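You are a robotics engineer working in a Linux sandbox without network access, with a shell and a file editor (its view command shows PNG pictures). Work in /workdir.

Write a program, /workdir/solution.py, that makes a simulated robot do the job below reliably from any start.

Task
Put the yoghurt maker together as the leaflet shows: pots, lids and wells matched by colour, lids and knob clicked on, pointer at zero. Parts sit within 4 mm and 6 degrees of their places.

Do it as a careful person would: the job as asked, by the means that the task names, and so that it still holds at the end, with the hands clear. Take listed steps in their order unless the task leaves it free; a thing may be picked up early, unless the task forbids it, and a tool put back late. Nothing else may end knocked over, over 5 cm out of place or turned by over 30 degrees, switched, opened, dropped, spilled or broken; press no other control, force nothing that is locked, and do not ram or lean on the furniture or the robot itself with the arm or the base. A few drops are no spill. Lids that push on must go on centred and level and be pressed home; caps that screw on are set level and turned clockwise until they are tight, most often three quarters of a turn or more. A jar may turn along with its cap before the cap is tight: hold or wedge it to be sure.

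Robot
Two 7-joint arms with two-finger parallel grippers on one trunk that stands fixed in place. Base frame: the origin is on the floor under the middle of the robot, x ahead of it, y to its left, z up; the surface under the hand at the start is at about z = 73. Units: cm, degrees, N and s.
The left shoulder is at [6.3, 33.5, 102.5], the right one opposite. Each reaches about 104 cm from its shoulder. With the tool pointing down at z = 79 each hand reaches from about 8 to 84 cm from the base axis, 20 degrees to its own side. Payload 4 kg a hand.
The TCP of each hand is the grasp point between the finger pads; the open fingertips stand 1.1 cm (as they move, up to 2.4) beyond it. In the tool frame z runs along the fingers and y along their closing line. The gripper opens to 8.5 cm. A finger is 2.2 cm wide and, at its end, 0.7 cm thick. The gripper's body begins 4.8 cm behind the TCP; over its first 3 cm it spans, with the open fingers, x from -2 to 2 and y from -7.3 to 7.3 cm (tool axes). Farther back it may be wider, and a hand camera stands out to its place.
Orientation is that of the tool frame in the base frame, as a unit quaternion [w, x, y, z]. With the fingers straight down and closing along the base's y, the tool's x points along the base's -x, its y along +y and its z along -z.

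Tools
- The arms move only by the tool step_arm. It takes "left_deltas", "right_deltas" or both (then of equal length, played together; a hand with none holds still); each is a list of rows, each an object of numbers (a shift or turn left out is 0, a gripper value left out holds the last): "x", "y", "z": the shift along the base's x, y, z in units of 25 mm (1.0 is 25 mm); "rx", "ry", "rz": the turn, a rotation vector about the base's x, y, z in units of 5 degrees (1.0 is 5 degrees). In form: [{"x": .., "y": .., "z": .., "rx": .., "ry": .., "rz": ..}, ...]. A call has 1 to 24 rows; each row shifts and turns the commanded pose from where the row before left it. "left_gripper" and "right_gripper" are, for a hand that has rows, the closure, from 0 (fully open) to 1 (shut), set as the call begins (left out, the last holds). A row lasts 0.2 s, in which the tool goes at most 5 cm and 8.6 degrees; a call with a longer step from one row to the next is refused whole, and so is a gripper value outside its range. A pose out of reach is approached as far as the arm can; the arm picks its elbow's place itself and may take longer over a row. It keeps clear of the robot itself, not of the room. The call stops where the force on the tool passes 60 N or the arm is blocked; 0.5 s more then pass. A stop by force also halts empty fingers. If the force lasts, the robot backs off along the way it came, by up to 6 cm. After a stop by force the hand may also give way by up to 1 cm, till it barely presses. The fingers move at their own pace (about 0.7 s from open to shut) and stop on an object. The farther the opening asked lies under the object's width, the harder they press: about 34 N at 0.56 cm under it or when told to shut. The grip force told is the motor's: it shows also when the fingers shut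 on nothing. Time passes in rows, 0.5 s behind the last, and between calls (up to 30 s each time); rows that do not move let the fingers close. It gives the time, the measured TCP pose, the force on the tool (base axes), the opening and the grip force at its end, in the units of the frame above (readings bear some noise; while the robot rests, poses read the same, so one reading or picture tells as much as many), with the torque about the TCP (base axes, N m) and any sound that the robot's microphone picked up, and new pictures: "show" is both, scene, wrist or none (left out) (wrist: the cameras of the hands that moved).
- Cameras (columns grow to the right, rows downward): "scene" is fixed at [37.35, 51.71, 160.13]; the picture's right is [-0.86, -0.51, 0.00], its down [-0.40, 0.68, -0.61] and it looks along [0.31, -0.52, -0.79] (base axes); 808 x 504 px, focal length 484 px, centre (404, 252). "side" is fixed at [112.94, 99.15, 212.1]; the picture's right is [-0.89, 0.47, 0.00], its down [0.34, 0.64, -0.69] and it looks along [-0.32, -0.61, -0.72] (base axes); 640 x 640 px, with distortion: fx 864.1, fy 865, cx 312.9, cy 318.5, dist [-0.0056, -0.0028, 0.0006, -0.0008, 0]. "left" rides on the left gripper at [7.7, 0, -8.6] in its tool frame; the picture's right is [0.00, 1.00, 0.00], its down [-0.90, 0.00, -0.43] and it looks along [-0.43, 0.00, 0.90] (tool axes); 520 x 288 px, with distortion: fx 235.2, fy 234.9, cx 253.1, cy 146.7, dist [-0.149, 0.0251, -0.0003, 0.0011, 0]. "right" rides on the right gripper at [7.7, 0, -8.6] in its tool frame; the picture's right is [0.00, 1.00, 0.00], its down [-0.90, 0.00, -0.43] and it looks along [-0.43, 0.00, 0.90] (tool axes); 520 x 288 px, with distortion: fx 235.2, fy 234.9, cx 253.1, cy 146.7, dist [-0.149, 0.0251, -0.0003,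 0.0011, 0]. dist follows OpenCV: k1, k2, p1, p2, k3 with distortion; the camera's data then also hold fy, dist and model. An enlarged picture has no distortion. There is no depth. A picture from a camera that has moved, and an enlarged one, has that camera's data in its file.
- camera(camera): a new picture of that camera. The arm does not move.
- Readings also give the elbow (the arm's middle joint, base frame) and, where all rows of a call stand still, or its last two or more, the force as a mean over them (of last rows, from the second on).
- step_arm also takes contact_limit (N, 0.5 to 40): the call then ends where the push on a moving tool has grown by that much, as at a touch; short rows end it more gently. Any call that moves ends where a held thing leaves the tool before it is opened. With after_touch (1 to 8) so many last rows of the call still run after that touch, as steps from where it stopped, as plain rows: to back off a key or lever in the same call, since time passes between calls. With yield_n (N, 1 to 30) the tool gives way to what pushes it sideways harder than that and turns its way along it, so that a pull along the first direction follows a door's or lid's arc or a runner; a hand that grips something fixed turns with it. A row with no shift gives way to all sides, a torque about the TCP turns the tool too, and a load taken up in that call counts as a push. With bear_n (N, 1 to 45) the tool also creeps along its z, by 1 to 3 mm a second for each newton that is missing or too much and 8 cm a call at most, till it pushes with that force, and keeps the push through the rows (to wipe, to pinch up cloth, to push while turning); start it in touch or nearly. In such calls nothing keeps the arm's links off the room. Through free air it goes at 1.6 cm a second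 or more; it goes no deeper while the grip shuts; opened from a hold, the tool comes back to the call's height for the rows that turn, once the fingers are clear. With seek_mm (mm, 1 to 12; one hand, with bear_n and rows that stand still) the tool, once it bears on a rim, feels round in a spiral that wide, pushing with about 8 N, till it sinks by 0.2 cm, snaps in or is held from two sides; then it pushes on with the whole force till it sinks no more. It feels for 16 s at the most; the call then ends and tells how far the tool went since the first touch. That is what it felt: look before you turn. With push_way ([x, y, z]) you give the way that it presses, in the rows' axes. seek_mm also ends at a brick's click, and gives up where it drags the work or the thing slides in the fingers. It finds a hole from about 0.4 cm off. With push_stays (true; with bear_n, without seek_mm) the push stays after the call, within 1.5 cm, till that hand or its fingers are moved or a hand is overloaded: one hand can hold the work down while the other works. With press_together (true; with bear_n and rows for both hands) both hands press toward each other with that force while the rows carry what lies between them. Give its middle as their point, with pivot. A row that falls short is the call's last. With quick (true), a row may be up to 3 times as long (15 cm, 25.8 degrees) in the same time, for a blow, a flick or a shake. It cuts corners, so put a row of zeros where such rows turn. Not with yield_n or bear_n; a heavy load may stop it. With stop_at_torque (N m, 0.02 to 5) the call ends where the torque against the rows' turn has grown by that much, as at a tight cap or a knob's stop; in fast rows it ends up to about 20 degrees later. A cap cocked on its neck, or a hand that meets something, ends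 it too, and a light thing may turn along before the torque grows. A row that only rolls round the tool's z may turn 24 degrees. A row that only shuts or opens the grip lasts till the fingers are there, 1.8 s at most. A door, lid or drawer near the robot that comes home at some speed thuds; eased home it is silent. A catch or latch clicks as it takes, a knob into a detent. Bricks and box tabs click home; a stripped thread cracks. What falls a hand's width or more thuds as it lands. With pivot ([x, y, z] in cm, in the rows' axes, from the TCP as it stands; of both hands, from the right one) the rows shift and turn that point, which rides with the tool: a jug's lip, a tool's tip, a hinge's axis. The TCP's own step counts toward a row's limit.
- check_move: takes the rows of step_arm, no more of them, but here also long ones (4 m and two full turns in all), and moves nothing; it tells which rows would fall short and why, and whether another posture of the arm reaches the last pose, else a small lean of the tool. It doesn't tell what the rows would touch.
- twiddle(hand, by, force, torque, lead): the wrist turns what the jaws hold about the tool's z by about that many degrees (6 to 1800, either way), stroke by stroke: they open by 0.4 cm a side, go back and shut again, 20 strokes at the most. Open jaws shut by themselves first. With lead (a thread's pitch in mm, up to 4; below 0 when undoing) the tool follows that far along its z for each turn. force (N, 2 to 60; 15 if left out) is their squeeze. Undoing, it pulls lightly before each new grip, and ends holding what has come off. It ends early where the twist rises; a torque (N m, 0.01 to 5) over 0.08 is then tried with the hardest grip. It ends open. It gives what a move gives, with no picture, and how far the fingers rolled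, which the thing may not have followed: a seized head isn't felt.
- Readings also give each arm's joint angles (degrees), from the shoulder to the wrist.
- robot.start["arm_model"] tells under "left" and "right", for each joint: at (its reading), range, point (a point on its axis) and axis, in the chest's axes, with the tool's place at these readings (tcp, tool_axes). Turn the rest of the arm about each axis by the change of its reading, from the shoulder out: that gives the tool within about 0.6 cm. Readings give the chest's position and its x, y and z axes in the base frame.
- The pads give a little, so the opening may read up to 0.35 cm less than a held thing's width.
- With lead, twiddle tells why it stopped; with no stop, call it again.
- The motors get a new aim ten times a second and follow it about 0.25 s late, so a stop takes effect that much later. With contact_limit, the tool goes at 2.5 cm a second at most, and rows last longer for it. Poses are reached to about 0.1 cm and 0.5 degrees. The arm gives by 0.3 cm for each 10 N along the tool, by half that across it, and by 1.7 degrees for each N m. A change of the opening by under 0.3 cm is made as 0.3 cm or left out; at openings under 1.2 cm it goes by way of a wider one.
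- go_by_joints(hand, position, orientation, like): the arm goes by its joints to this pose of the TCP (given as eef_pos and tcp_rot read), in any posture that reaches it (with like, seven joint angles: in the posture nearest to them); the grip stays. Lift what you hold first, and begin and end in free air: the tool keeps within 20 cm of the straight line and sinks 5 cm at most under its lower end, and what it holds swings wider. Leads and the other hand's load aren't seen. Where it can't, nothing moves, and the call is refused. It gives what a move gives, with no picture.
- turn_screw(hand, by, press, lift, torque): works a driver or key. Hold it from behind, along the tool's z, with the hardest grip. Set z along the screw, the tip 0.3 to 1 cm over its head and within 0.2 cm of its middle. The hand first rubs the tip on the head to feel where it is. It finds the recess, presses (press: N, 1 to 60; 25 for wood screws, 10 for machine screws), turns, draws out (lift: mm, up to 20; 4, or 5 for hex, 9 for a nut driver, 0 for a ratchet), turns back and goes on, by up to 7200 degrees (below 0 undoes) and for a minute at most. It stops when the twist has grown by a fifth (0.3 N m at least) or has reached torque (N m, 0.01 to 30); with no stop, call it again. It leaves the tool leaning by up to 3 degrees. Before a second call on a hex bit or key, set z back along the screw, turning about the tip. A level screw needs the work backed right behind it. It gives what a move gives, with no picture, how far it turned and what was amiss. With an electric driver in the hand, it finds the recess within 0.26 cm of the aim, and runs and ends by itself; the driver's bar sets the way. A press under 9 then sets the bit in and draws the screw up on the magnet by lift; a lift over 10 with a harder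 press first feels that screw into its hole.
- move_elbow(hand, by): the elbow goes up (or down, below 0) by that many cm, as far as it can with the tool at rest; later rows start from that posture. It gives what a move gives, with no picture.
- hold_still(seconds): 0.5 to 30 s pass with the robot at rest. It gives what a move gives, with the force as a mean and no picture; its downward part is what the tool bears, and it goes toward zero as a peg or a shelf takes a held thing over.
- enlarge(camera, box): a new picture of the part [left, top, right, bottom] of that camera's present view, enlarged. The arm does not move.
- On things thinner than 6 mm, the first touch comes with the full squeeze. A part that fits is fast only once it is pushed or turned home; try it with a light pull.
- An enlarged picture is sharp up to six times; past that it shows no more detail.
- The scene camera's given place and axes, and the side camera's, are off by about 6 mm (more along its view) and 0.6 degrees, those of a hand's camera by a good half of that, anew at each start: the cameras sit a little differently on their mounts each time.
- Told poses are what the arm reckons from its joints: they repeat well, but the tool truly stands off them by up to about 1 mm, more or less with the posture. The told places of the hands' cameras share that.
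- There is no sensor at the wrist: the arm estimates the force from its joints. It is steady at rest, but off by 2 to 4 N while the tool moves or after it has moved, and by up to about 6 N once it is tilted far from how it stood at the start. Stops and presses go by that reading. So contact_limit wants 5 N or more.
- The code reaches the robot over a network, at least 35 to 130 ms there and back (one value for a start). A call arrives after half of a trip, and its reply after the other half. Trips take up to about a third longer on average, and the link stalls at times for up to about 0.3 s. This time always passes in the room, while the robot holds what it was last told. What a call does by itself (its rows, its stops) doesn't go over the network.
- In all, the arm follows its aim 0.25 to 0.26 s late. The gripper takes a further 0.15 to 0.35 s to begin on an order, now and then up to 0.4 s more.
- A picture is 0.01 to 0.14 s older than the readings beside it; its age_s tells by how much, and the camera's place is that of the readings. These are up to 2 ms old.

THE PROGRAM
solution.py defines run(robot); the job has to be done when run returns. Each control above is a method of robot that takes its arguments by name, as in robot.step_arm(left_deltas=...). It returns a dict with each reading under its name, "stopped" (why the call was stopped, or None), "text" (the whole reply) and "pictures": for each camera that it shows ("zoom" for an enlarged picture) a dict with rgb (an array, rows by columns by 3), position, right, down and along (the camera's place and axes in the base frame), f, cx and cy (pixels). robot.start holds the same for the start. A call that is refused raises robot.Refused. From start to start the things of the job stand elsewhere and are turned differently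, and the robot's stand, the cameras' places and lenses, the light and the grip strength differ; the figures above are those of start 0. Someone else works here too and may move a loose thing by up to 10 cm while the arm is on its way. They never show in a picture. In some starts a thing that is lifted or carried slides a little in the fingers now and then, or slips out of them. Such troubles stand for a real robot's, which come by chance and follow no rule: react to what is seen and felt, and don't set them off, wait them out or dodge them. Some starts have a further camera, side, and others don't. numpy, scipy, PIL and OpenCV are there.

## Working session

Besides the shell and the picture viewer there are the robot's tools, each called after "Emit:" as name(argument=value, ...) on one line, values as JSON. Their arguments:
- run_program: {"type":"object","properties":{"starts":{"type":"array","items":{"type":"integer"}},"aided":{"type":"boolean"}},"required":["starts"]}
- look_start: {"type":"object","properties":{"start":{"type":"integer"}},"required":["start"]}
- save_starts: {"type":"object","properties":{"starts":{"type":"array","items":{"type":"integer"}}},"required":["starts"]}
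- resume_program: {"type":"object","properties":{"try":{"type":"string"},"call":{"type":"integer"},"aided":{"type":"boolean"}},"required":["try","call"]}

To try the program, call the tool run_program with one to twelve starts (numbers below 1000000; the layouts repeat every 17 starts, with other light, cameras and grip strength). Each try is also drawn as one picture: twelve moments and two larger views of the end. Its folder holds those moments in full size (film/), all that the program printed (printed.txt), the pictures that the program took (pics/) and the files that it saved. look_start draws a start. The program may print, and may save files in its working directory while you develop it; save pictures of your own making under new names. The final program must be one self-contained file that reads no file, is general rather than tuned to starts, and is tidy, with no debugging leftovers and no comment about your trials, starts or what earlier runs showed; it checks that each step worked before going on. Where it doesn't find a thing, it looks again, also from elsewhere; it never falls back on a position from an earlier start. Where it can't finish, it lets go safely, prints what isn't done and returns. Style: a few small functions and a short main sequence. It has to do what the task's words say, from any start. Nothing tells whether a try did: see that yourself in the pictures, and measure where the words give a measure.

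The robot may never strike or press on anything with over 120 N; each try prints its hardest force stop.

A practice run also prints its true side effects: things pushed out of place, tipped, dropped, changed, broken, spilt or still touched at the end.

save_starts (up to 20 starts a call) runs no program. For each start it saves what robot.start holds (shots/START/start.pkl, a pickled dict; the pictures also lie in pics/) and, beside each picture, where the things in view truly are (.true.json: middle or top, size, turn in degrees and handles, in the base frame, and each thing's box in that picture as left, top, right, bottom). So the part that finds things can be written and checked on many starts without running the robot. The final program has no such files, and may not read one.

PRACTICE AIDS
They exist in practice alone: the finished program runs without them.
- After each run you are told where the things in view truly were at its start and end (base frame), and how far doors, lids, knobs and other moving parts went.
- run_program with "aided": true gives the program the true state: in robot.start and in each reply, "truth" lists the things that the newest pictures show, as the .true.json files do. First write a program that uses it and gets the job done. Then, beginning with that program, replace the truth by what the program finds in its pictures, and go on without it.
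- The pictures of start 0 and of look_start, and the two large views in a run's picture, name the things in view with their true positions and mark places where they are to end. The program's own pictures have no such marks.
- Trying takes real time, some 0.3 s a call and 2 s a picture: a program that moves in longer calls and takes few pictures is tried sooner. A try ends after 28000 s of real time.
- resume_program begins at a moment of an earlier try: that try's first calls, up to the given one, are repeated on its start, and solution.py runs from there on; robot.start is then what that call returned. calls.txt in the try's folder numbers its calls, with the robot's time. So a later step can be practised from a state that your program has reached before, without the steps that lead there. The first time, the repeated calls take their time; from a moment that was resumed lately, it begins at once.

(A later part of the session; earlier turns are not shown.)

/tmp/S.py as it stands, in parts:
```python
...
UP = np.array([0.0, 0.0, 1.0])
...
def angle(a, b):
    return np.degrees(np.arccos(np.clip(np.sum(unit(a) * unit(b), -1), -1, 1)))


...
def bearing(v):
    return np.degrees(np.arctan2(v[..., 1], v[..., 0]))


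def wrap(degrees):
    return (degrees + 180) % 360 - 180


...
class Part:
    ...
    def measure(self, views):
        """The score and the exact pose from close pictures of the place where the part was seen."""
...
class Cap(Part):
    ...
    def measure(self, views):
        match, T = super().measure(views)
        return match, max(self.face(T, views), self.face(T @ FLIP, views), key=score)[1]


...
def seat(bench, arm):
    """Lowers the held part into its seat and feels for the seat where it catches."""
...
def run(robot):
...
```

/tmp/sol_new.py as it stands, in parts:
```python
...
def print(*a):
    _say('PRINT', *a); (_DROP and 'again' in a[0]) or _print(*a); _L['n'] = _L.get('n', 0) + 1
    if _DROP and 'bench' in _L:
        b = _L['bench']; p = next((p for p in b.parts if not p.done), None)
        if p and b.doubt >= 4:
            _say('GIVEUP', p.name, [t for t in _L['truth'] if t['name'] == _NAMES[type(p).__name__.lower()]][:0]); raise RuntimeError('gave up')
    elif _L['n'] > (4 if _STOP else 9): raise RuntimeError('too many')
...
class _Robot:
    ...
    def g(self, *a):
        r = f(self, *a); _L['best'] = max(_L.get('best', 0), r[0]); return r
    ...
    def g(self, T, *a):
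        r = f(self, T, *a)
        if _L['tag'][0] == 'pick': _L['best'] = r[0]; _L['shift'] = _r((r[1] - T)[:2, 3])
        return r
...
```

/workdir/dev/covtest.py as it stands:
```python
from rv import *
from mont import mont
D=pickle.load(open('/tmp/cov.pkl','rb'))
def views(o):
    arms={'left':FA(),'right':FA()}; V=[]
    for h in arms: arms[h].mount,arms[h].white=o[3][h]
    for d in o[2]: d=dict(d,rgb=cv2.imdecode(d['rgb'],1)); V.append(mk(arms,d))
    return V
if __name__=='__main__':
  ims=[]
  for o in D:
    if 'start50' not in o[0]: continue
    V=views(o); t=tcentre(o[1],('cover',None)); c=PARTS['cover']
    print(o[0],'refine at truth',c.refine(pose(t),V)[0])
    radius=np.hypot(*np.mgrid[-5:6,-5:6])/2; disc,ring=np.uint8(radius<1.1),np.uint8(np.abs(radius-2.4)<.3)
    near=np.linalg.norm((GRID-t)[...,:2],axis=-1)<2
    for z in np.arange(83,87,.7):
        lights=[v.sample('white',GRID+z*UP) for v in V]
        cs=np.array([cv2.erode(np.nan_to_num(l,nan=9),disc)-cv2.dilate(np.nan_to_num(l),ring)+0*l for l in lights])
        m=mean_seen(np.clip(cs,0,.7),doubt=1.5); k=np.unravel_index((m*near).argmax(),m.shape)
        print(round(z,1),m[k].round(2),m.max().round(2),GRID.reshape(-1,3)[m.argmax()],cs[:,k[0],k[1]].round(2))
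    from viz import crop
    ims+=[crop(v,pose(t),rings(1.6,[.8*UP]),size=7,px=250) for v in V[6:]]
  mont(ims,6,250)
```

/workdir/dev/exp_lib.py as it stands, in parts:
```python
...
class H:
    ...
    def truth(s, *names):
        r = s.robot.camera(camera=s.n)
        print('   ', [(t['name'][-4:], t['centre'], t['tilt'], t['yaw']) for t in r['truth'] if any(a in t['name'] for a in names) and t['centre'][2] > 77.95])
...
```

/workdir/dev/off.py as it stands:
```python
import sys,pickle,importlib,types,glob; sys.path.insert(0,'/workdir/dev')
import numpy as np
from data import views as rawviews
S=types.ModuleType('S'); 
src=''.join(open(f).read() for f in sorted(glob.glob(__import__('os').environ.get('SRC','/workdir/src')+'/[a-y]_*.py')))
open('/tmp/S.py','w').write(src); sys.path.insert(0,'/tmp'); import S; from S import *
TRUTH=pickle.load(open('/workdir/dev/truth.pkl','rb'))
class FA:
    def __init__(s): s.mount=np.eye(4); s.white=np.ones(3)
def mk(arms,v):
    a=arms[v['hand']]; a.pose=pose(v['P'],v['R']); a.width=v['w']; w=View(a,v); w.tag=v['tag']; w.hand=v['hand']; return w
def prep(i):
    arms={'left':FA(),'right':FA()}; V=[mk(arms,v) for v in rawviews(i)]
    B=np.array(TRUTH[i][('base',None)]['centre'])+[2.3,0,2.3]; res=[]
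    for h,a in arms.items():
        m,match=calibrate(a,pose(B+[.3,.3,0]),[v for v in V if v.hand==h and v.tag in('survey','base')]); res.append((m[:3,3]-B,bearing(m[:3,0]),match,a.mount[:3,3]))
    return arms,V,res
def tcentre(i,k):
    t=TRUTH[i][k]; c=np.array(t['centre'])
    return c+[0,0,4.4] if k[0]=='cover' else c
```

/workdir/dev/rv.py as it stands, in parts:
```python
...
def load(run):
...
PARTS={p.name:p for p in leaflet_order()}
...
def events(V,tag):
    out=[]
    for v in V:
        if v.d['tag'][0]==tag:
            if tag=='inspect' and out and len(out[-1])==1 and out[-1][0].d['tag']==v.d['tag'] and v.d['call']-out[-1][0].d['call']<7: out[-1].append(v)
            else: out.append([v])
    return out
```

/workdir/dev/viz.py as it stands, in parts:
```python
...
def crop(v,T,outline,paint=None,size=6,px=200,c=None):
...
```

View /workdir/runs/032_start72/film.png

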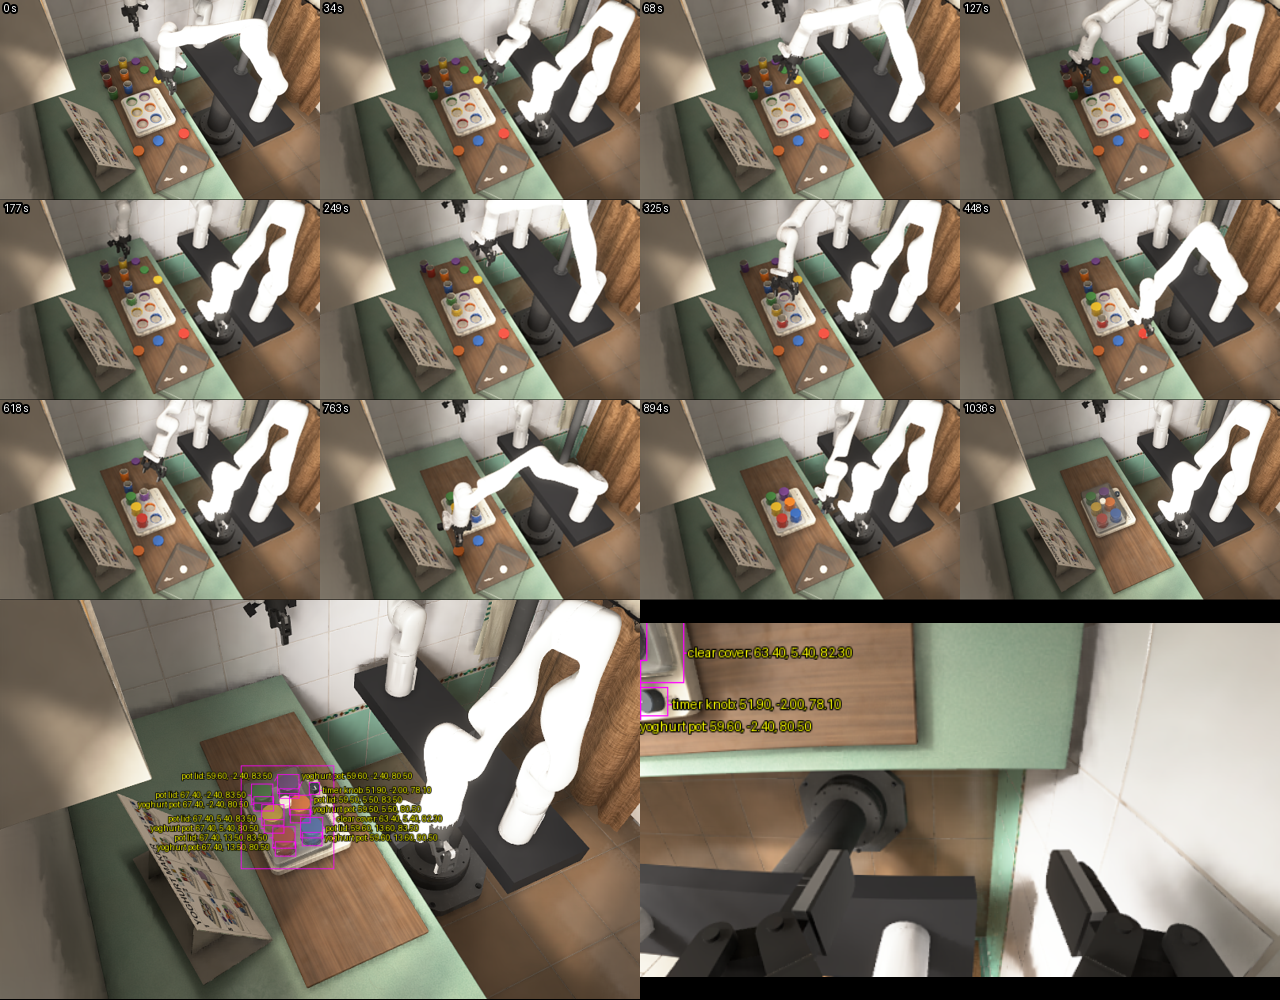

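```bash
cd /workdir && head -22 runs/032_start67/moves.txt | cut -c1-170; echo; head -4 runs/025_start62/moves.txt | cut -c1-170;  python dev/fk.py 025; python - <<'E'
import pickle
for i in range(17):
    s=pickle.load(open(f'/workdir/shots/{i}/start.pkl','rb')); print(i,s['right_eef_pos'],s['right_joint angles'],s['right_elbow'],s['left_eef_pos'],s['left_joint angles'])
E
```

```text
1 1 ('learn_maker', None) left [44.18, 18.52, 109.13] J [-4.7, 16.3, -34.5, 82.0, 9.1, 84.6, 118.8] n 4
2 3 ('learn_maker', None) left [44.4, 23.54, 107.92] J [-7.6, 13.5, -27.4, 86.5, 6.2, 81.4, 97.0] n 4
3 4 ('learn_maker', None) left [44.54, 28.41, 106.59] J [-9.8, 12.3, -20.5, 89.8, 4.3, 78.9, 74.9] n 4
4 6 ('learn_maker', None) left [44.75, 33.4, 105.34] J [-11.9, 11.8, -13.7, 92.2, 2.8, 76.2, 52.4] n 4
5 7 ('learn_maker', None) left [44.96, 38.27, 104.04] J [-13.6, 12.8, -7.0, 93.1, 1.5, 74.2, 29.5] n 4
6 8 ('learn_maker', None) left [45.05, 41.98, 103.04] J [-14.7, 13.9, -1.9, 93.3, 0.3, 72.8, 12.5] n 3
7 9 ('learn_maker', None) right [43.45, -32.66, 106.62] J [-53.2, 35.9, -92.4, 91.1, 35.8, 90.4, 140.6] n 1
8 11 ('learn_maker', None) right [43.88, -33.98, 106.18] J [-54.4, 30.2, -83.4, 91.1, 30.1, 85.7, 118.0] n 4
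9 move_elbow right [-27.9, 12.2, -32.5, 91.8, 6.6, 77.8, 143.4]
10 15 ('learn_maker', None) right [44.35, -35.24, 105.79] J [-25.1, 12.5, -26.9, 91.7, 5.8, 77.2, 114.5] n 4
11 16 ('learn_maker', None) right [44.76, -36.52, 105.34] J [-22.4, 13.0, -21.5, 91.4, 4.8, 76.8, 86.3] n 4
12 18 ('learn_maker', None) right [45.16, -37.77, 104.84] J [-19.6, 13.5, -16.0, 91.2, 3.8, 76.1, 57.6] n 4
13 19 ('learn_maker', None) right [45.63, -39.07, 104.43] J [-17.0, 13.9, -10.6, 91.1, 2.8, 75.3, 29.5] n 4
14 20 ('learn_maker', None) right [45.95, -40.0, 104.07] J [-15.1, 14.5, -6.4, 90.7, 1.7, 75.1, 8.2] n 3
16 22 ('learn_maker', None) right [61.03, -40.02, 104.04] J [-15.2, 18.2, -7.4, 91.3, -2.0, 46.0, 10.1] n 4
18 24 ('learn_maker', None) right [60.98, -23.99, 103.95] J [8.1, 18.4, -5.5, 91.2, 10.3, 46.3, -18.7] n 4
19 24 ('learn_maker', None) right [60.98, -20.0, 103.92] J [13.6, 19.7, -5.1, 89.3, 12.8, 47.7, -24.9] n 1
21 26 ('learn_maker', None) right [61.0, -3.98, 104.09] J [32.5, 29.1, -3.7, 74.2, 19.4, 57.3, -43.0] n 4
22 27 ('learn_maker', None) right [60.92, -0.03, 104.05] J [35.4, 32.3, -5.0, 68.8, 21.1, 60.5, -46.5] n 1
24 29 ('learn_maker', None) right [46.03, 0.03, 104.07] J [37.6, 24.4, -9.3, 77.6, 11.8, 71.5, -49.2] n 4
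26 31 ('learn_maker', None) right [45.97, -16.1, 104.01] J [17.6, 16.9, -7.6, 87.7, 3.0, 73.7, -25.5] n 4
27 31 ('learn_maker', None) right [45.93, -19.98, 103.93] J [13.1, 16.3, -6.4, 88.6, 2.0, 75.3, -19.4] n 1

1 5 ('learn_maker', None) left [45.04, 41.92, 102.9] J [-2.6, 13.8, 13.4, 94.0, -3.3, 72.6, 16.2] n 24
2 6 ('learn_maker', None) right [49.03, -39.41, 108.32] J [35.2, 26.6, 70.4, 81.0, -25.0, 89.4, -146.6] n 1
3 12 ('learn_maker', None) right [46.04, -40.12, 103.98] J [12.9, 14.9, 30.0, 92.0, -7.4, 75.1, 18.0] n 24
5 13 ('learn_maker', None) right [60.98, -40.03, 103.93] J [9.1, 18.5, 25.8, 92.4, -18.8, 47.7, 23.9] n 5
025_start51 elbow-wall 14@146 wrist-wall 11@146 lat 17@2 J2min 14@1 J5 -58@42 J6 22@40 101@136 J7 -134@2
025_start52 elbow-wall 6@2 wrist-wall 11@258 lat -20@2 J2min 11@368 J5 62@20 J6 28@146 87@2 J7 136@2
025_start53 elbow-wall 24@210 wrist-wall 12@189 lat -13@228 J2min 12@274 J5 46@274 J6 29@332 94@366 J7 -149@2
025_start54 elbow-wall 11@189 wrist-wall 12@70 lat -18@19 J2min 8@430 J5 60@19 J6 25@145 90@449 J7 139@2
025_start55 elbow-wall 15@95 wrist-wall 11@205 lat -16@19 J2min 14@25 J5 65@19 J6 28@17 93@433 J7 141@2
025_start56 elbow-wall 7@2 wrist-wall 10@232 lat -16@19 J2min 12@405 J5 66@19 J6 26@17 89@403 J7 152@2
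025_start57 elbow-wall 12@137 wrist-wall 12@70 lat -16@19 J2min 10@345 J5 54@19 J6 27@144 88@364 J7 148@2
025_start58 elbow-wall 6@2 wrist-wall 10@266 lat -20@2 J2min 11@417 J5 62@20 J6 24@361 88@419 J7 138@2
025_start59 elbow-wall 10@60 wrist-wall 7@62 lat -13@401 J2min 7@85 J5 -49@269 J6 25@60 106@76 J7 -152@2
025_start60 elbow-wall 19@98 wrist-wall 13@254 lat -15@41 J2min 10@449 J5 -54@41 J6 25@166 94@447 J7 -143@2
025_start61 elbow-wall 10@2 wrist-wall 8@257 lat -15@19 J2min 14@51 J5 69@19 J6 24@17 88@2 J7 145@2
025_start62 elbow-wall 14@82 wrist-wall 8@71 lat 13@2 J2min 8@446 J5 -42@271 J6 26@85 89@2 J7 -147@2
0 [47.54, -44.48, 106.43] [27.3, 25.0, 66.0, 84.7, -22.8, 84.9, -141.3] [22.7, -25.43, 140.41] [37.53, -1.38, 102.58] [33.0, 24.4, -22.0, 81.1, 9.2, 76.3, 124.5]
1 [41.55, -19.68, 108.9] [-29.4, 22.0, -71.5, 86.8, 20.8, 86.1, 137.8] [18.8, -41.3, 141.71] [44.82, 10.11, 105.87] [11.6, 22.2, -28.3, 79.3, 10.4, 81.1, 140.3]
2 [46.45, -41.97, 102.8] [23.4, 19.5, 50.0, 92.6, -15.5, 75.3, -150.9] [19.62, -27.89, 141.99] [37.55, 2.05, 102.97] [39.1, 19.6, -7.3, 85.7, 2.6, 74.8, 133.3]
3 [47.64, -26.19, 107.77] [-35.3, 34.4, -79.7, 81.2, 33.8, 91.4, 138.8] [24.4, -47.29, 137.62] [43.9, 13.68, 107.38] [8.9, 17.7, -25.1, 82.0, 7.5, 82.0, 146.0]
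4 [45.22, -30.13, 105.88] [-46.2, 35.3, -86.5, 89.2, 35.3, 88.6, 139.5] [21.7, -51.01, 137.22] [42.8, 16.82, 106.46] [-13.5, 19.6, -51.7, 87.1, 15.5, 80.7, 140.8]
5 [47.18, -26.91, 107.53] [-36.6, 31.6, -76.2, 82.6, 30.6, 89.1, 142.2] [22.68, -46.61, 138.58] [44.16, 12.91, 109.01] [12.0, 17.9, -22.5, 78.3, 6.8, 85.1, 146.0]
6 [52.05, -34.99, 101.87] [-41.2, 39.2, -71.4, 82.4, 37.0, 84.3, 150.5] [25.0, -50.89, 135.51] [52.74, 13.29, 103.16] [7.0, 30.8, -27.9, 71.3, 14.1, 81.2, 146.3]
7 [47.91, -25.69, 102.89] [-32.9, 32.9, -70.7, 87.8, 31.2, 81.5, 140.5] [24.2, -45.88, 138.11] [51.98, 15.91, 101.71] [0.1, 30.0, -34.0, 77.1, 16.6, 77.7, 146.1]
8 [53.67, -32.4, 100.16] [-34.7, 39.3, -65.1, 81.4, 35.5, 81.4, 149.6] [27.09, -48.6, 135.4] [52.68, 13.31, 101.06] [6.2, 31.6, -28.8, 74.3, 14.9, 77.8, 145.5]
9 [48.09, -57.91, 99.82] [-12.6, 27.9, 29.0, 81.4, -13.7, 74.1, -137.4] [25.4, -38.0, 139.5] [37.56, 2.28, 103.49] [38.9, 19.2, -7.3, 85.4, 2.5, 75.6, 133.6]
10 [54.24, -31.41, 99.51] [-29.3, 36.1, -54.7, 81.0, 29.5, 77.8, 153.8] [26.9, -45.6, 136.78] [51.6, 16.87, 100.71] [-1.4, 29.7, -34.2, 79.6, 16.6, 75.8, 146.6]
11 [45.62, -29.44, 105.93] [-44.3, 35.0, -84.9, 88.2, 34.8, 88.6, 139.7] [22.09, -50.3, 137.3] [37.53, 2.3, 104.3] [33.2, 19.4, -15.3, 84.1, 5.2, 77.1, 131.1]
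12 [44.1, -31.68, 106.98] [-50.7, 34.7, -89.7, 89.5, 34.6, 90.2, 141.3] [20.01, -51.9, 137.41] [37.45, 2.9, 101.59] [41.6, 19.1, -2.9, 89.0, 1.1, 72.0, 135.4]
13 [40.9, -20.94, 109.92] [-33.4, 20.5, -73.5, 86.8, 19.6, 87.3, 140.1] [17.31, -41.58, 142.11] [43.82, 13.91, 106.91] [-2.6, 20.6, -42.4, 82.6, 13.8, 82.1, 140.1]
14 [40.49, -21.83, 108.56] [-36.5, 19.9, -74.4, 90.1, 19.2, 84.6, 141.2] [16.51, -41.98, 142.3] [43.62, 14.28, 110.12] [6.2, 17.0, -28.2, 78.3, 7.9, 86.8, 146.2]
15 [50.3, -20.6, 105.66] [-17.1, 30.2, -55.5, 77.3, 24.6, 85.0, 143.3] [25.6, -39.9, 139.09] [43.53, 14.88, 109.42] [6.8, 16.1, -26.0, 80.4, 7.0, 85.0, 147.5]
16 [47.58, -26.26, 108.75] [-35.2, 33.4, -79.1, 79.8, 32.8, 92.6, 139.9] [23.9, -46.9, 137.89] [51.46, 17.55, 102.65] [-9.4, 31.9, -48.4, 77.7, 23.6, 80.6, 141.6]
```

```bash
cd /workdir && grep -E "cover" runs/032_start63/log.txt | cut -c1-200 | tail -8; python - <<'E'
import pickle,numpy as np
T=pickle.load(open('/workdir/dev/truth.pkl','rb'))
for i in range(17):
    B=np.array(T[i][('base',None)]['centre'])
    print(i,B[:2],'cover',np.round(np.array(T[i][('cover',None)]['centre'])-B,1)[:2],T[i][('cover',None)]['yaw'],T[i][('cover',None)]['tilt'],[(k[0][0]+(k[1] or '')[:1],np.round(np.array(t['centre'])-B,0)[:2].tolist(),t['tilt']) for k,t in T[i].items() if t['tilt']>1 and k[0]!='cover'])
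E
cat dev/plantest3.py
```

```text
[ 89    91] survey  green pot ([79.1, -22.4, 76.4], 1); yellow pot ([61.5, -41.5, 77.5], 1); red pot ([81.7, -33.0, 76.3], 1); green lid ([51.4, -32.9, 75.3], 1); yellow lid ([51.5, -24.4, 75.3], 0); 
[363   482] survey  orange pot ([62.3, -42.7, 77.6], 1); blue pot ([61.4, -24.4, 78.2], 3); purple lid ([51.5, -41.4, 75.3], 1); orange lid ([72.2, 14.8, 75.3], 1); blue lid ([63.3, 14.8, 75.3], 1); k
[584   811] inspect cover at [60.4, 39.5, 79.3] tilt 6 seat  best 0.79 cpu 1.8
[584   811] plan cover left direct lean [9.0, -12.0] yaw -41 cpu 0.1
[592   824] pick cover at [60.4, 39.5, 79.3] tilt 6 w 3.18 shift [-0.05, 0.1] best 0.88 cpu 0.1
[601   839] seat cover [0.07, -0.16, -0.34] clicked False best 0.00 cpu 0.0
[609   849] inspect cover at [63.9, -4.6, 82.0] tilt 4 seat [0.13, -0.17, -0.3] best 0.90 cpu 1.7
0 [66.1 -9.5] cover [-4.4 36.3] -180.0 0 [('py', [2.0, -50.0], 90)]
1 [56.1  5.5] cover [-5.  39.4] -80.0 0 []
2 [51.1 -9.5] cover [-5.7 35.9] 15.0 0 []
3 [51.1  5.5] cover [ 3.2 42.8] 106.0 0 []
4 [61.1  5.5] cover [-0.4 41.6] 40.0 0 [('k', [-19.0, 8.0], 42)]
5 [61.1 10.5] cover [-4.1 37.1] -10.0 0 [('pg', [19.0, -18.0], 15)]
6 [51.1  5.5] cover [ 0.1 35.8] -178.0 0 []
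7 [56.1  5.5] cover [-3.4 38.1] 89.0 0 [('k', [-19.0, 6.0], 90)]
8 [56.1  5.5] cover [-4.9 41.1] 85.0 0 [('pg', [23.0, -24.0], 90), ('pp', [22.0, -43.0], 90), ('k', [-19.0, 14.0], 90)]
9 [51.1 -9.5] cover [-8.5 37.8] -92.0 0 []
10 [66.1 10.5] cover [ 1.  42.6] 139.0 0 [('lp', [-11.0, -44.0], 27)]
11 [51.1  0.5] cover [-6.9 38.1] 86.0 0 [('py', [-2.0, -50.0], 90)]
12 [61.1 -4.5] cover [-0.9 43.9] -41.0 6 []
13 [56.1  5.5] cover [ 3.8 33. ] -178.0 0 [('pg', [19.0, -14.0], 20), ('k', [-20.0, 10.0], 90)]
14 [61.1  5.5] cover [ 0.9 41.7] 138.0 0 [('k', [-19.0, 9.0], 90)]
15 [51.1 10.5] cover [-1.4 41.3] -5.0 0 [('pr', [22.0, -30.0], 90)]
16 [51.1  5.5] cover [-1.  41.7] 38.0 0 [('pr', [19.0, -33.0], 19)]
import sys; sys.path.insert(0,'/workdir/dev')
from plantest import *
def go2(seed):
    rng=np.random.default_rng(seed); i=seed%17; b=bench(i); k=rng.choice([3,4,5,9,10,11]); p=b.parts[k]
    for q in b.parts[:k]: q.pose=b.seats(q)[0]; q.done=True
    p.pose=p.pose@FLIP; s=f'{seed} L{i} {p.name} {p.pose[:2,3].round(0)}:'; t0=time.process_time()
    for n in range(6):
        try:
            b.busy=b.plan_looks(p)[0]; arm,tool,direct=b.plan_grip(p,b.seats(p)[0])
        except Setback as e: s+=' FAIL'; break
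        b.busy=arm; c1=b.cost(arm,tool[None],p)[0]; arm.part=p; arm.held=np.linalg.inv(tool)@p.pose
        if direct: t2=b.plan_place(arm,b.seats(p))
        else:
            rests,costs=b.rests(p); t2=b.plan_place(arm,rests@np.linalg.inv(square_up(arm.held,np.eye(3)[1]))@arm.held,costs)
        c2=b.cost(arm,t2[None],p)[0]; arm.part=None; p.pose=t2@arm.held
        s+=f" {arm.name[0]}{angle(tool[:3,2],-UP):.0f}/{angle(t2[:3,2],-UP):.0f} c{c1:.0f}/{c2:.0f}"+('D' if direct else 'U' if p.pose[2,2]>.9 else 'L')
        if direct: break
    else: s+=' LOOP'
    print(s,'%.0fs'%(time.process_time()-t0),flush=True)
if __name__=='__main__': Pool(2).map(go2,range(int(sys.argv[1]),int(sys.argv[2])),1)
```

```bash
cd /workdir && for d in runs/025* runs/032*; do echo -n "${d#runs/} "; grep -E "\] (inspect|seat) cover" $d/log.txt | sed -E 's/^\[[ 0-9]+\] //; s/ cpu.*//; s/cover //; s/clicked False best 0.00//; s/inspect at \[[^]]*\]/I/' | tr '\n' '|'; echo; done
```

```text
025_start51 I tilt 0 seat  best 0.81|seat [0.04, 0.07, -0.13] |I tilt 0 seat [0.08, 0.13, -0.09] best 0.91|
025_start52 I tilt 0 seat  best 0.88|seat [0.03, -0.01, -0.22] |I tilt 4 seat [-0.13, -0.04, -0.22] best 0.94|
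025_start53 I tilt 0 seat  best 0.87|seat [0.03, 0.04, -0.3] |I tilt 4 seat [0.18, -0.12, -0.1] best 0.90|
025_start54 I tilt 0 seat  best 0.78|seat [0.01, -0.0, -0.11] |I tilt 0 seat [0.06, -0.04, -0.14] best 0.84|
025_start55 I tilt 0 seat  best 0.72|seat [0.05, 0.04, -0.2] |I tilt 5 seat [-0.01, 0.05, -0.17] best 0.89|
025_start56 I tilt 0 seat  best 0.93|seat [-0.05, -0.07, -0.21] |I tilt 0 seat [-0.11, -0.01, -0.16] best 0.93|
025_start57 I tilt 0 seat  best 0.77|seat [0.03, -0.02, -0.22] |I tilt 0 seat [-0.06, 0.23, -0.29] best 0.75|
025_start58 I tilt 0 seat  best 0.76|seat [0.08, 0.03, -0.13] |I tilt 4 seat [0.12, -0.03, -0.21] best 0.90|
025_start59 I tilt 0 seat  best 0.80|seat [0.03, -0.07, -0.19] |I tilt 0 seat [0.1, -0.12, -0.15] best 0.93|
025_start60 I tilt 0 seat  best 0.89|seat [0.05, 0.02, -0.12] |I tilt 0 seat [-0.05, 0.12, -0.17] best 0.85|
025_start61 I tilt 0 seat  best 0.75|seat [0.09, -0.04, -0.16] |I tilt 0 seat [0.0, -0.02, -0.16] best 0.89|
025_start62 I tilt 0 seat  best 0.70|seat [0.03, -0.06, -0.12] |I tilt 0 seat [-0.03, -0.03, -0.22] best 0.90|
032_start63 I tilt 6 seat  best 0.79|seat [0.07, -0.16, -0.34] |I tilt 4 seat [0.13, -0.17, -0.3] best 0.90|
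032_start64 I tilt 0 seat  best 0.88|seat [0.01, 0.0, -0.15] |I tilt 4 seat [-0.04, -0.21, -0.15] best 0.82|
032_start65 I tilt 0 seat  best 0.66|seat [0.07, 0.08, -0.19] |I tilt 0 seat [0.02, 0.01, -0.2] best 0.71|
032_start66 I tilt 0 seat  best 0.72|seat [-0.04, -0.02, -0.21] |I tilt 0 seat [-0.01, 0.08, -0.2] best 0.78|
032_start67 I tilt 0 seat  best 0.64|seat [-0.01, 0.08, -0.21] |I tilt 0 seat [-0.04, 0.06, -0.24] best 0.91|seat [0.19, 0.01, -0.24] |I tilt 3 seat [0.19, -0.02, -0.23] best 0.91|
032_start68 I tilt 0 seat  best 0.83|seat [0.1, -0.01, -0.21] |I tilt 0 seat [-0.02, -0.0, -0.19] best 0.87|
032_start69 I tilt 0 seat  best 0.76|seat [0.04, -0.02, 0.37] |I tilt 3 seat [0.02, -0.02, -0.31] best 0.83|
032_start70 I tilt 0 seat  best 0.75|seat [0.03, -0.08, -0.2] |I tilt 0 seat [0.04, 0.03, -0.23] best 0.95|seat [0.0, 0.18, -0.32] |I tilt 3 seat [0.08, 0.2, -0.22] best 0.93|seat [-0.06, -0.13, -0.27] |I tilt 5 seat [0.05, -0.1, -0.32] best 0.93|
032_start71 I tilt 0 seat  best 0.70|seat [0.04, -0.0, -0.24] |I tilt 3 seat [0.03, 0.06, -0.26] best 0.83|
032_start72 I tilt 0 seat  best 0.80|seat [0.03, 0.01, -0.28] |I tilt 4 seat [-0.07, -0.09, -0.25] best 0.83|
032_start73 I tilt 0 seat  best 0.74|seat [0.07, -0.03, -0.33] |I tilt 0 seat [0.08, 0.02, -0.26] best 0.96|seat [0.26, 0.11, -0.34] |I tilt 3 seat [0.31, 0.15, -0.24] best 0.90|seat [0.15, -0.11, -0.23] |I tilt 3 seat [0.18, -0.12, -0.31] best 0.91|
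032_start76 I tilt 0 seat  best 0.70|seat [0.03, -0.07, -0.38] |I tilt 0 seat [0.05, -0.04, -0.27] best 0.89|
```

```bash
cd /workdir && cat dev/covtest4.py dev/rv.py dev/viz.py; grep -E "^\[(59[0-9]|60[0-9])" runs/032_start63/log.txt | cut -c1-200
```

```text
from covtest import *
from multiprocessing import Pool
import glob,os,time
c=PARTS['cover']
def go(o):
    V=views(o); t=tcentre(o[1],('cover',None)); t0=time.process_time()
    x,y,_=np.moveaxis(local(o[4],GRID),-1,0); region=(x>EDGE-2)&(np.abs(y)<-WALL)&((x<LEAFLET[0]+3)|(y<0)|(y>30))
    R=sorted(c.search(V,region),key=score,reverse=True)
    s=o[0]+' '+' '.join(f"{'T' if np.linalg.norm(T[:3,3]-t)<1.5 else 'f'}{m:.2f}" for m,T in R)+f' {time.process_time()-t0:.0f}s'
    arms,V=load(o[0])
    for ev in events(V,'inspect'):
        if ev[0].d['tag'][1]!='cover' or len(ev)<2: continue
        c.pose=ev[0].d['poses']['cover']; m,T=c.measure(ev); tr=truth_near(ev[-1],c,T[:3,3])
        s+=f' | {m:.2f} tilt {angle(T[:3,2],UP):.0f}'
        if tr: s+=f"/{tr['tilt']} e{np.linalg.norm(T[:3,3]-4.4*T[:3,2]-tr['centre']):.2f} y{wrap(2*(bearing(T[:3,1])-tr['yaw']))/2:.1f}"
        else: s+=f" d{np.linalg.norm((T-c.pose)[:3,3]):.2f} y{wrap(2*(bearing(T[:3,1])-bearing(c.pose[:3,1])))/2:.1f}"
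    print(s,flush=True)
Pool(2).map(go,D,1)
from off import *
import cv2
def load(run):
    L=pickle.load(open(f'/workdir/runs/{run}/views.pkl','rb'))
    arms={'left':FA(),'right':FA()}; V=[]
    for v in L:
        v['rgb']=cv2.imdecode(v['rgb'],1); w=mk(arms,v); w.d=v; V.append(w)
    for h,a in arms.items():
        last=[v for v in L if v['hand']==h]
        if last: a.mount,a.white=last[-1]['mount'],last[-1]['white']
    return arms,V
PARTS={p.name:p for p in leaflet_order()}
NAMES={'Pot':'yoghurt pot','Lid':'pot lid','Knob':'timer knob','Cover':'clear cover'}
def truth_near(v,part,c):
    ts=[t for t in v.d['truth'] if t['name']==NAMES[type(part).__name__]]
    return min(ts,key=lambda t:np.linalg.norm(c-t['centre'])) if ts else None
def events(V,tag):
    out=[]
    for v in V:
        if v.d['tag'][0]==tag:
            if tag=='inspect' and out and len(out[-1])==1 and out[-1][0].d['tag']==v.d['tag'] and v.d['call']-out[-1][0].d['call']<7: out[-1].append(v)
            else: out.append([v])
    return out
from off import *; from mont import mont
def crop(v,T,outline,paint=None,size=6,px=200,c=None):
    c=T[:3,3] if c is None else c
    uv=v.project(c); r=np.linalg.norm(v.project(c+size*v.pose[:3,0])-uv); k=px/2/r
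    M=np.array([[k,0,px/2-k*uv[0]],[0,k,px/2-k*uv[1]]])
    if paint:
        v.sample(paint,np.zeros((1,3))); m=v.maps[(paint,*v.arm.white)]; im=np.dstack([np.nan_to_num(m,nan=.3).clip(0,1)*255]*3).astype('u1')
    else: im=v.picture['rgb']
    im=cv2.warpAffine(im,M,(px,px),flags=cv2.INTER_LINEAR)
    pts=outline(T,v.pose[:3,3])[0]
    for p in v.project(pts)*k+M[:,2]:
        if np.abs(p).max()<1e4: cv2.circle(im,tuple(np.round(p*16).astype(int)),14,(255,0,255),-1,cv2.LINE_AA,4)
    return im
[592   824] pick cover at [60.4, 39.5, 79.3] tilt 6 w 3.18 shift [-0.05, 0.1] best 0.88 cpu 0.1
[599   836]       left {'contact_limit': 8} [63.49, -4.33, 88.4] w 3.18 F [0.0, 0.0, 0.0] [] the force on the tool changed by as much
[601   839] seat cover [0.07, -0.16, -0.34] clicked False best 0.00 cpu 0.0
[609   849] inspect cover at [63.9, -4.6, 82.0] tilt 4 seat [0.13, -0.17, -0.3] best 0.90 cpu 1.7
```

```bash
cd /workdir/dev && export OMP_NUM_THREADS=1; cat > covseat.py <<'E'
from rv import *
from multiprocessing import Pool
import os
def cases():
    out=[]
    for d in sorted(glob.glob('/workdir/runs/025*')+glob.glob('/workdir/runs/032*')):
        out.append(os.path.basename(d))
    return out
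def cover_events(run):
    f=f'/tmp/cov_{run}.pkl'
    if not os.path.exists(f):
        arms,V=load(run); E=[ev for ev in events(V,'inspect') if ev[0].d['tag'][1]=='cover' and len(ev)==2]
        pickle.dump([[v.d for v in ev] for ev in E],open(f,'wb'))
    E=[]
    for ev in pickle.load(open(f,'rb')):
        arms={'left':FA(),'right':FA()}; vs=[]
        for d in ev:
            v=mk(arms,d); v.d=d; v.arm.mount,v.arm.white=d['mount'],d['white']; vs.append(v)
        E.append(vs)
    return E
def go(run):
    c=PARTS['cover']; s=run[:3]+run[-2:]
    for k,ev in enumerate(cover_events(run)):
        c.pose=ev[0].d['poses']['cover']; maker=ev[0].d['maker']; m,T=c.measure(ev); g=np.linalg.inv(maker@c.seat)@T
        if k: s+=f' | {m:.2f} tilt {angle(T[:3,2],UP):.1f} tw {wrap(2*bearing(g[:3,0]))/2:.1f} {g[:3,3].round(2)}'
        else:
            t=TRUTH[int(run[-2:])%17][('cover',None)]; s+=f" {m:.2f} tilt {angle(T[:3,2],UP):.1f}/{t['tilt']} y {wrap(2*(bearing(T[:3,1])-t['yaw']))/2:.1f} e{(T[:3,3]-4.4*T[:3,2]-t['centre']).round(1)}"
    print(s,flush=True)
if __name__=='__main__': Pool(2).map(go,cases(),1)
E
python covseat.py
```

```text
02552 0.92 tilt 0.0/0 y -0.2 e[-0.1 -0.  -0.2] | 0.99 tilt 4.3 tw 1.1 [-0.13 -0.04 -0.22]
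02551 0.86 tilt 0.0/0 y 0.1 e[ 0.1  0.1 -0.2] | 0.95 tilt 0.0 tw 0.1 [ 0.08  0.12 -0.09]
02553 0.92 tilt 0.0/0 y -0.6 e[ 0.1 -0.2 -0.3] | 0.95 tilt 3.7 tw 0.6 [ 0.19 -0.12 -0.1 ]
02554 0.83 tilt 0.0/0 y -0.6 e[-0.2 -0.1 -0.1] | 0.89 tilt 0.0 tw 2.3 [ 0.06 -0.04 -0.14]
02555 0.77 tilt 0.0/0 y -0.5 e[-0.1  0.1 -0.2] | 0.94 tilt 5.0 tw -0.6 [-0.01  0.05 -0.17]
02556 0.97 tilt 0.0/0 y 0.1 e[-0.  -0.  -0.2] | 0.98 tilt 0.0 tw 0.3 [-0.11 -0.01 -0.16]
02558 0.81 tilt 0.0/0 y -0.8 e[-0.1 -0.  -0.2] | 0.89 tilt 4.4 tw -1.8 [ 0.11 -0.03 -0.21]
02557 0.82 tilt 0.0/0 y -0.2 e[-0.   0.1 -0.2] | 0.75 tilt 0.0 tw -0.2 [-0.06  0.23 -0.29]
02560 0.94 tilt 0.0/0 y 0.3 e[-0.1  0.1 -0.1] | 0.90 tilt 0.0 tw 0.1 [-0.05  0.12 -0.17]
02559 0.84 tilt 0.0/0 y 0.3 e[ 0.  -0.1 -0.2] | 0.97 tilt 0.0 tw -3.0 [ 0.1  -0.12 -0.15]
02561 0.80 tilt 0.0/0 y -0.7 e[-0.   0.1 -0.2] | 0.93 tilt 0.0 tw 0.2 [ 0.   -0.02 -0.16]
02562 0.75 tilt 0.0/0 y -0.1 e[ 0.  -0.1 -0.1] | 0.95 tilt 0.0 tw 0.5 [-0.03 -0.03 -0.22]
03263 0.83 tilt 5.9/6 y -0.0 e[ 0.2  0.1 -0.3] | 0.95 tilt 3.8 tw -0.8 [ 0.13 -0.17 -0.3 ]
03264 0.93 tilt 0.0/0 y -1.3 e[-0.  -0.1 -0.2] | 0.87 tilt 3.7 tw -0.0 [-0.04 -0.21 -0.15]
03265 0.71 tilt 0.0/0 y 0.2 e[-0.  -0.  -0.2] | 0.76 tilt 0.0 tw 0.2 [ 0.02  0.01 -0.2 ]
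03266 0.77 tilt 0.0/0 y -0.1 e[ 0.1  0.1 -0.2] | 0.82 tilt 0.0 tw -0.3 [-0.01  0.08 -0.2 ]
03267 0.68 tilt 0.0/0 y -1.0 e[-0.1  0.1 -0.2] | 0.96 tilt 0.0 tw 6.5 [-0.04  0.06 -0.24] | 0.96 tilt 3.1 tw -0.7 [ 0.19 -0.02 -0.23]
03268 0.85 tilt 0.0/0 y 0.0 e[-0.1 -0.  -0.2] | 0.92 tilt 0.0 tw 0.1 [-0.02 -0.   -0.19]
03269 0.79 tilt 0.0/0 y -0.5 e[ 0.  -0.  -0.3] | 0.88 tilt 3.0 tw 1.6 [ 0.02 -0.02 -0.31]
03271 0.75 tilt 0.0/0 y 0.0 e[ 0.1  0.1 -0.2] | 0.87 tilt 3.2 tw -1.5 [ 0.03  0.06 -0.26]
03270 0.80 tilt 0.0/0 y -0.1 e[-0.   0.2 -0.2] | 1.00 tilt 0.0 tw 7.8 [ 0.04  0.03 -0.23] | 0.97 tilt 3.3 tw 4.3 [ 0.08  0.2  -0.22] | 0.98 tilt 5.1 tw 0.4 [ 0.05 -0.1  -0.32]
03272 0.85 tilt 0.0/0 y -0.4 e[-0.2 -0.  -0.3] | 0.80 tilt 4.2 tw 1.4 [-0.07 -0.09 -0.25]
03273 0.79 tilt 0.0/0 y 0.2 e[ 0.1  0.1 -0.3] | 1.00 tilt 0.0 tw -4.1 [ 0.08  0.02 -0.26] | 0.95 tilt 2.7 tw 2.0 [ 0.31  0.15 -0.24] | 0.96 tilt 2.8 tw -0.0 [ 0.18 -0.13 -0.31]
03276 0.74 tilt 0.0/0 y 0.2 e[ 0.1  0.1 -0.4] | 0.94 tilt 0.0 tw 0.6 [ 0.05 -0.04 -0.27]
```

```bash
cd /workdir/dev && export OMP_NUM_THREADS=1; cat mont.py; cat > /tmp/v.py <<'E'
import sys; sys.path.insert(0,'/workdir/dev')
from covseat import *
from viz import crop
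c=PARTS['cover']; ims=[]
for run in ('032_start70','032_start67'):
    ev=cover_events(run)[1]; c.pose=ev[0].d['poses']['cover']; m,T=c.measure(ev); seat=ev[0].d['maker']@c.seat
    for v in ev:
        ims+= [crop(v,X,c.shell_outline,size=17,px=440,c=seat[:3,3]-3*UP) for X in (T,seat)]
    print(ev[0].picture['rgb'].shape)
from PIL import Image
Image.fromarray(np.vstack([np.hstack(ims[:4]),np.hstack(ims[4:])])).save('/tmp/m.png')
E
python /tmp/v.py
```

```text
import sys
from PIL import Image, ImageDraw
def mont(fs,cols=2,w=780,out='/tmp/m.png'):
    ims=[Image.open(f).convert('RGB') if isinstance(f,str) else Image.fromarray(f) for f in fs]
    ims=[im.resize((w,int(im.height*w/im.width)),Image.LANCZOS) for im in ims]
    h=max(im.height for im in ims); rows=(len(ims)+cols-1)//cols
    W=Image.new('RGB',(w*cols,h*rows))
    for j,im in enumerate(ims):
        if isinstance(fs[j],str): ImageDraw.Draw(im).text((3,3),'/'.join(fs[j].split('/')[-3:]),fill=(255,0,255))
        W.paste(im,((j%cols)*w,(j//cols)*h))
    W.save(out)
if __name__=='__main__': mont(sys.argv[3:],int(sys.argv[1]),int(sys.argv[2]))
(289, 520, 3)
(289, 520, 3)
```

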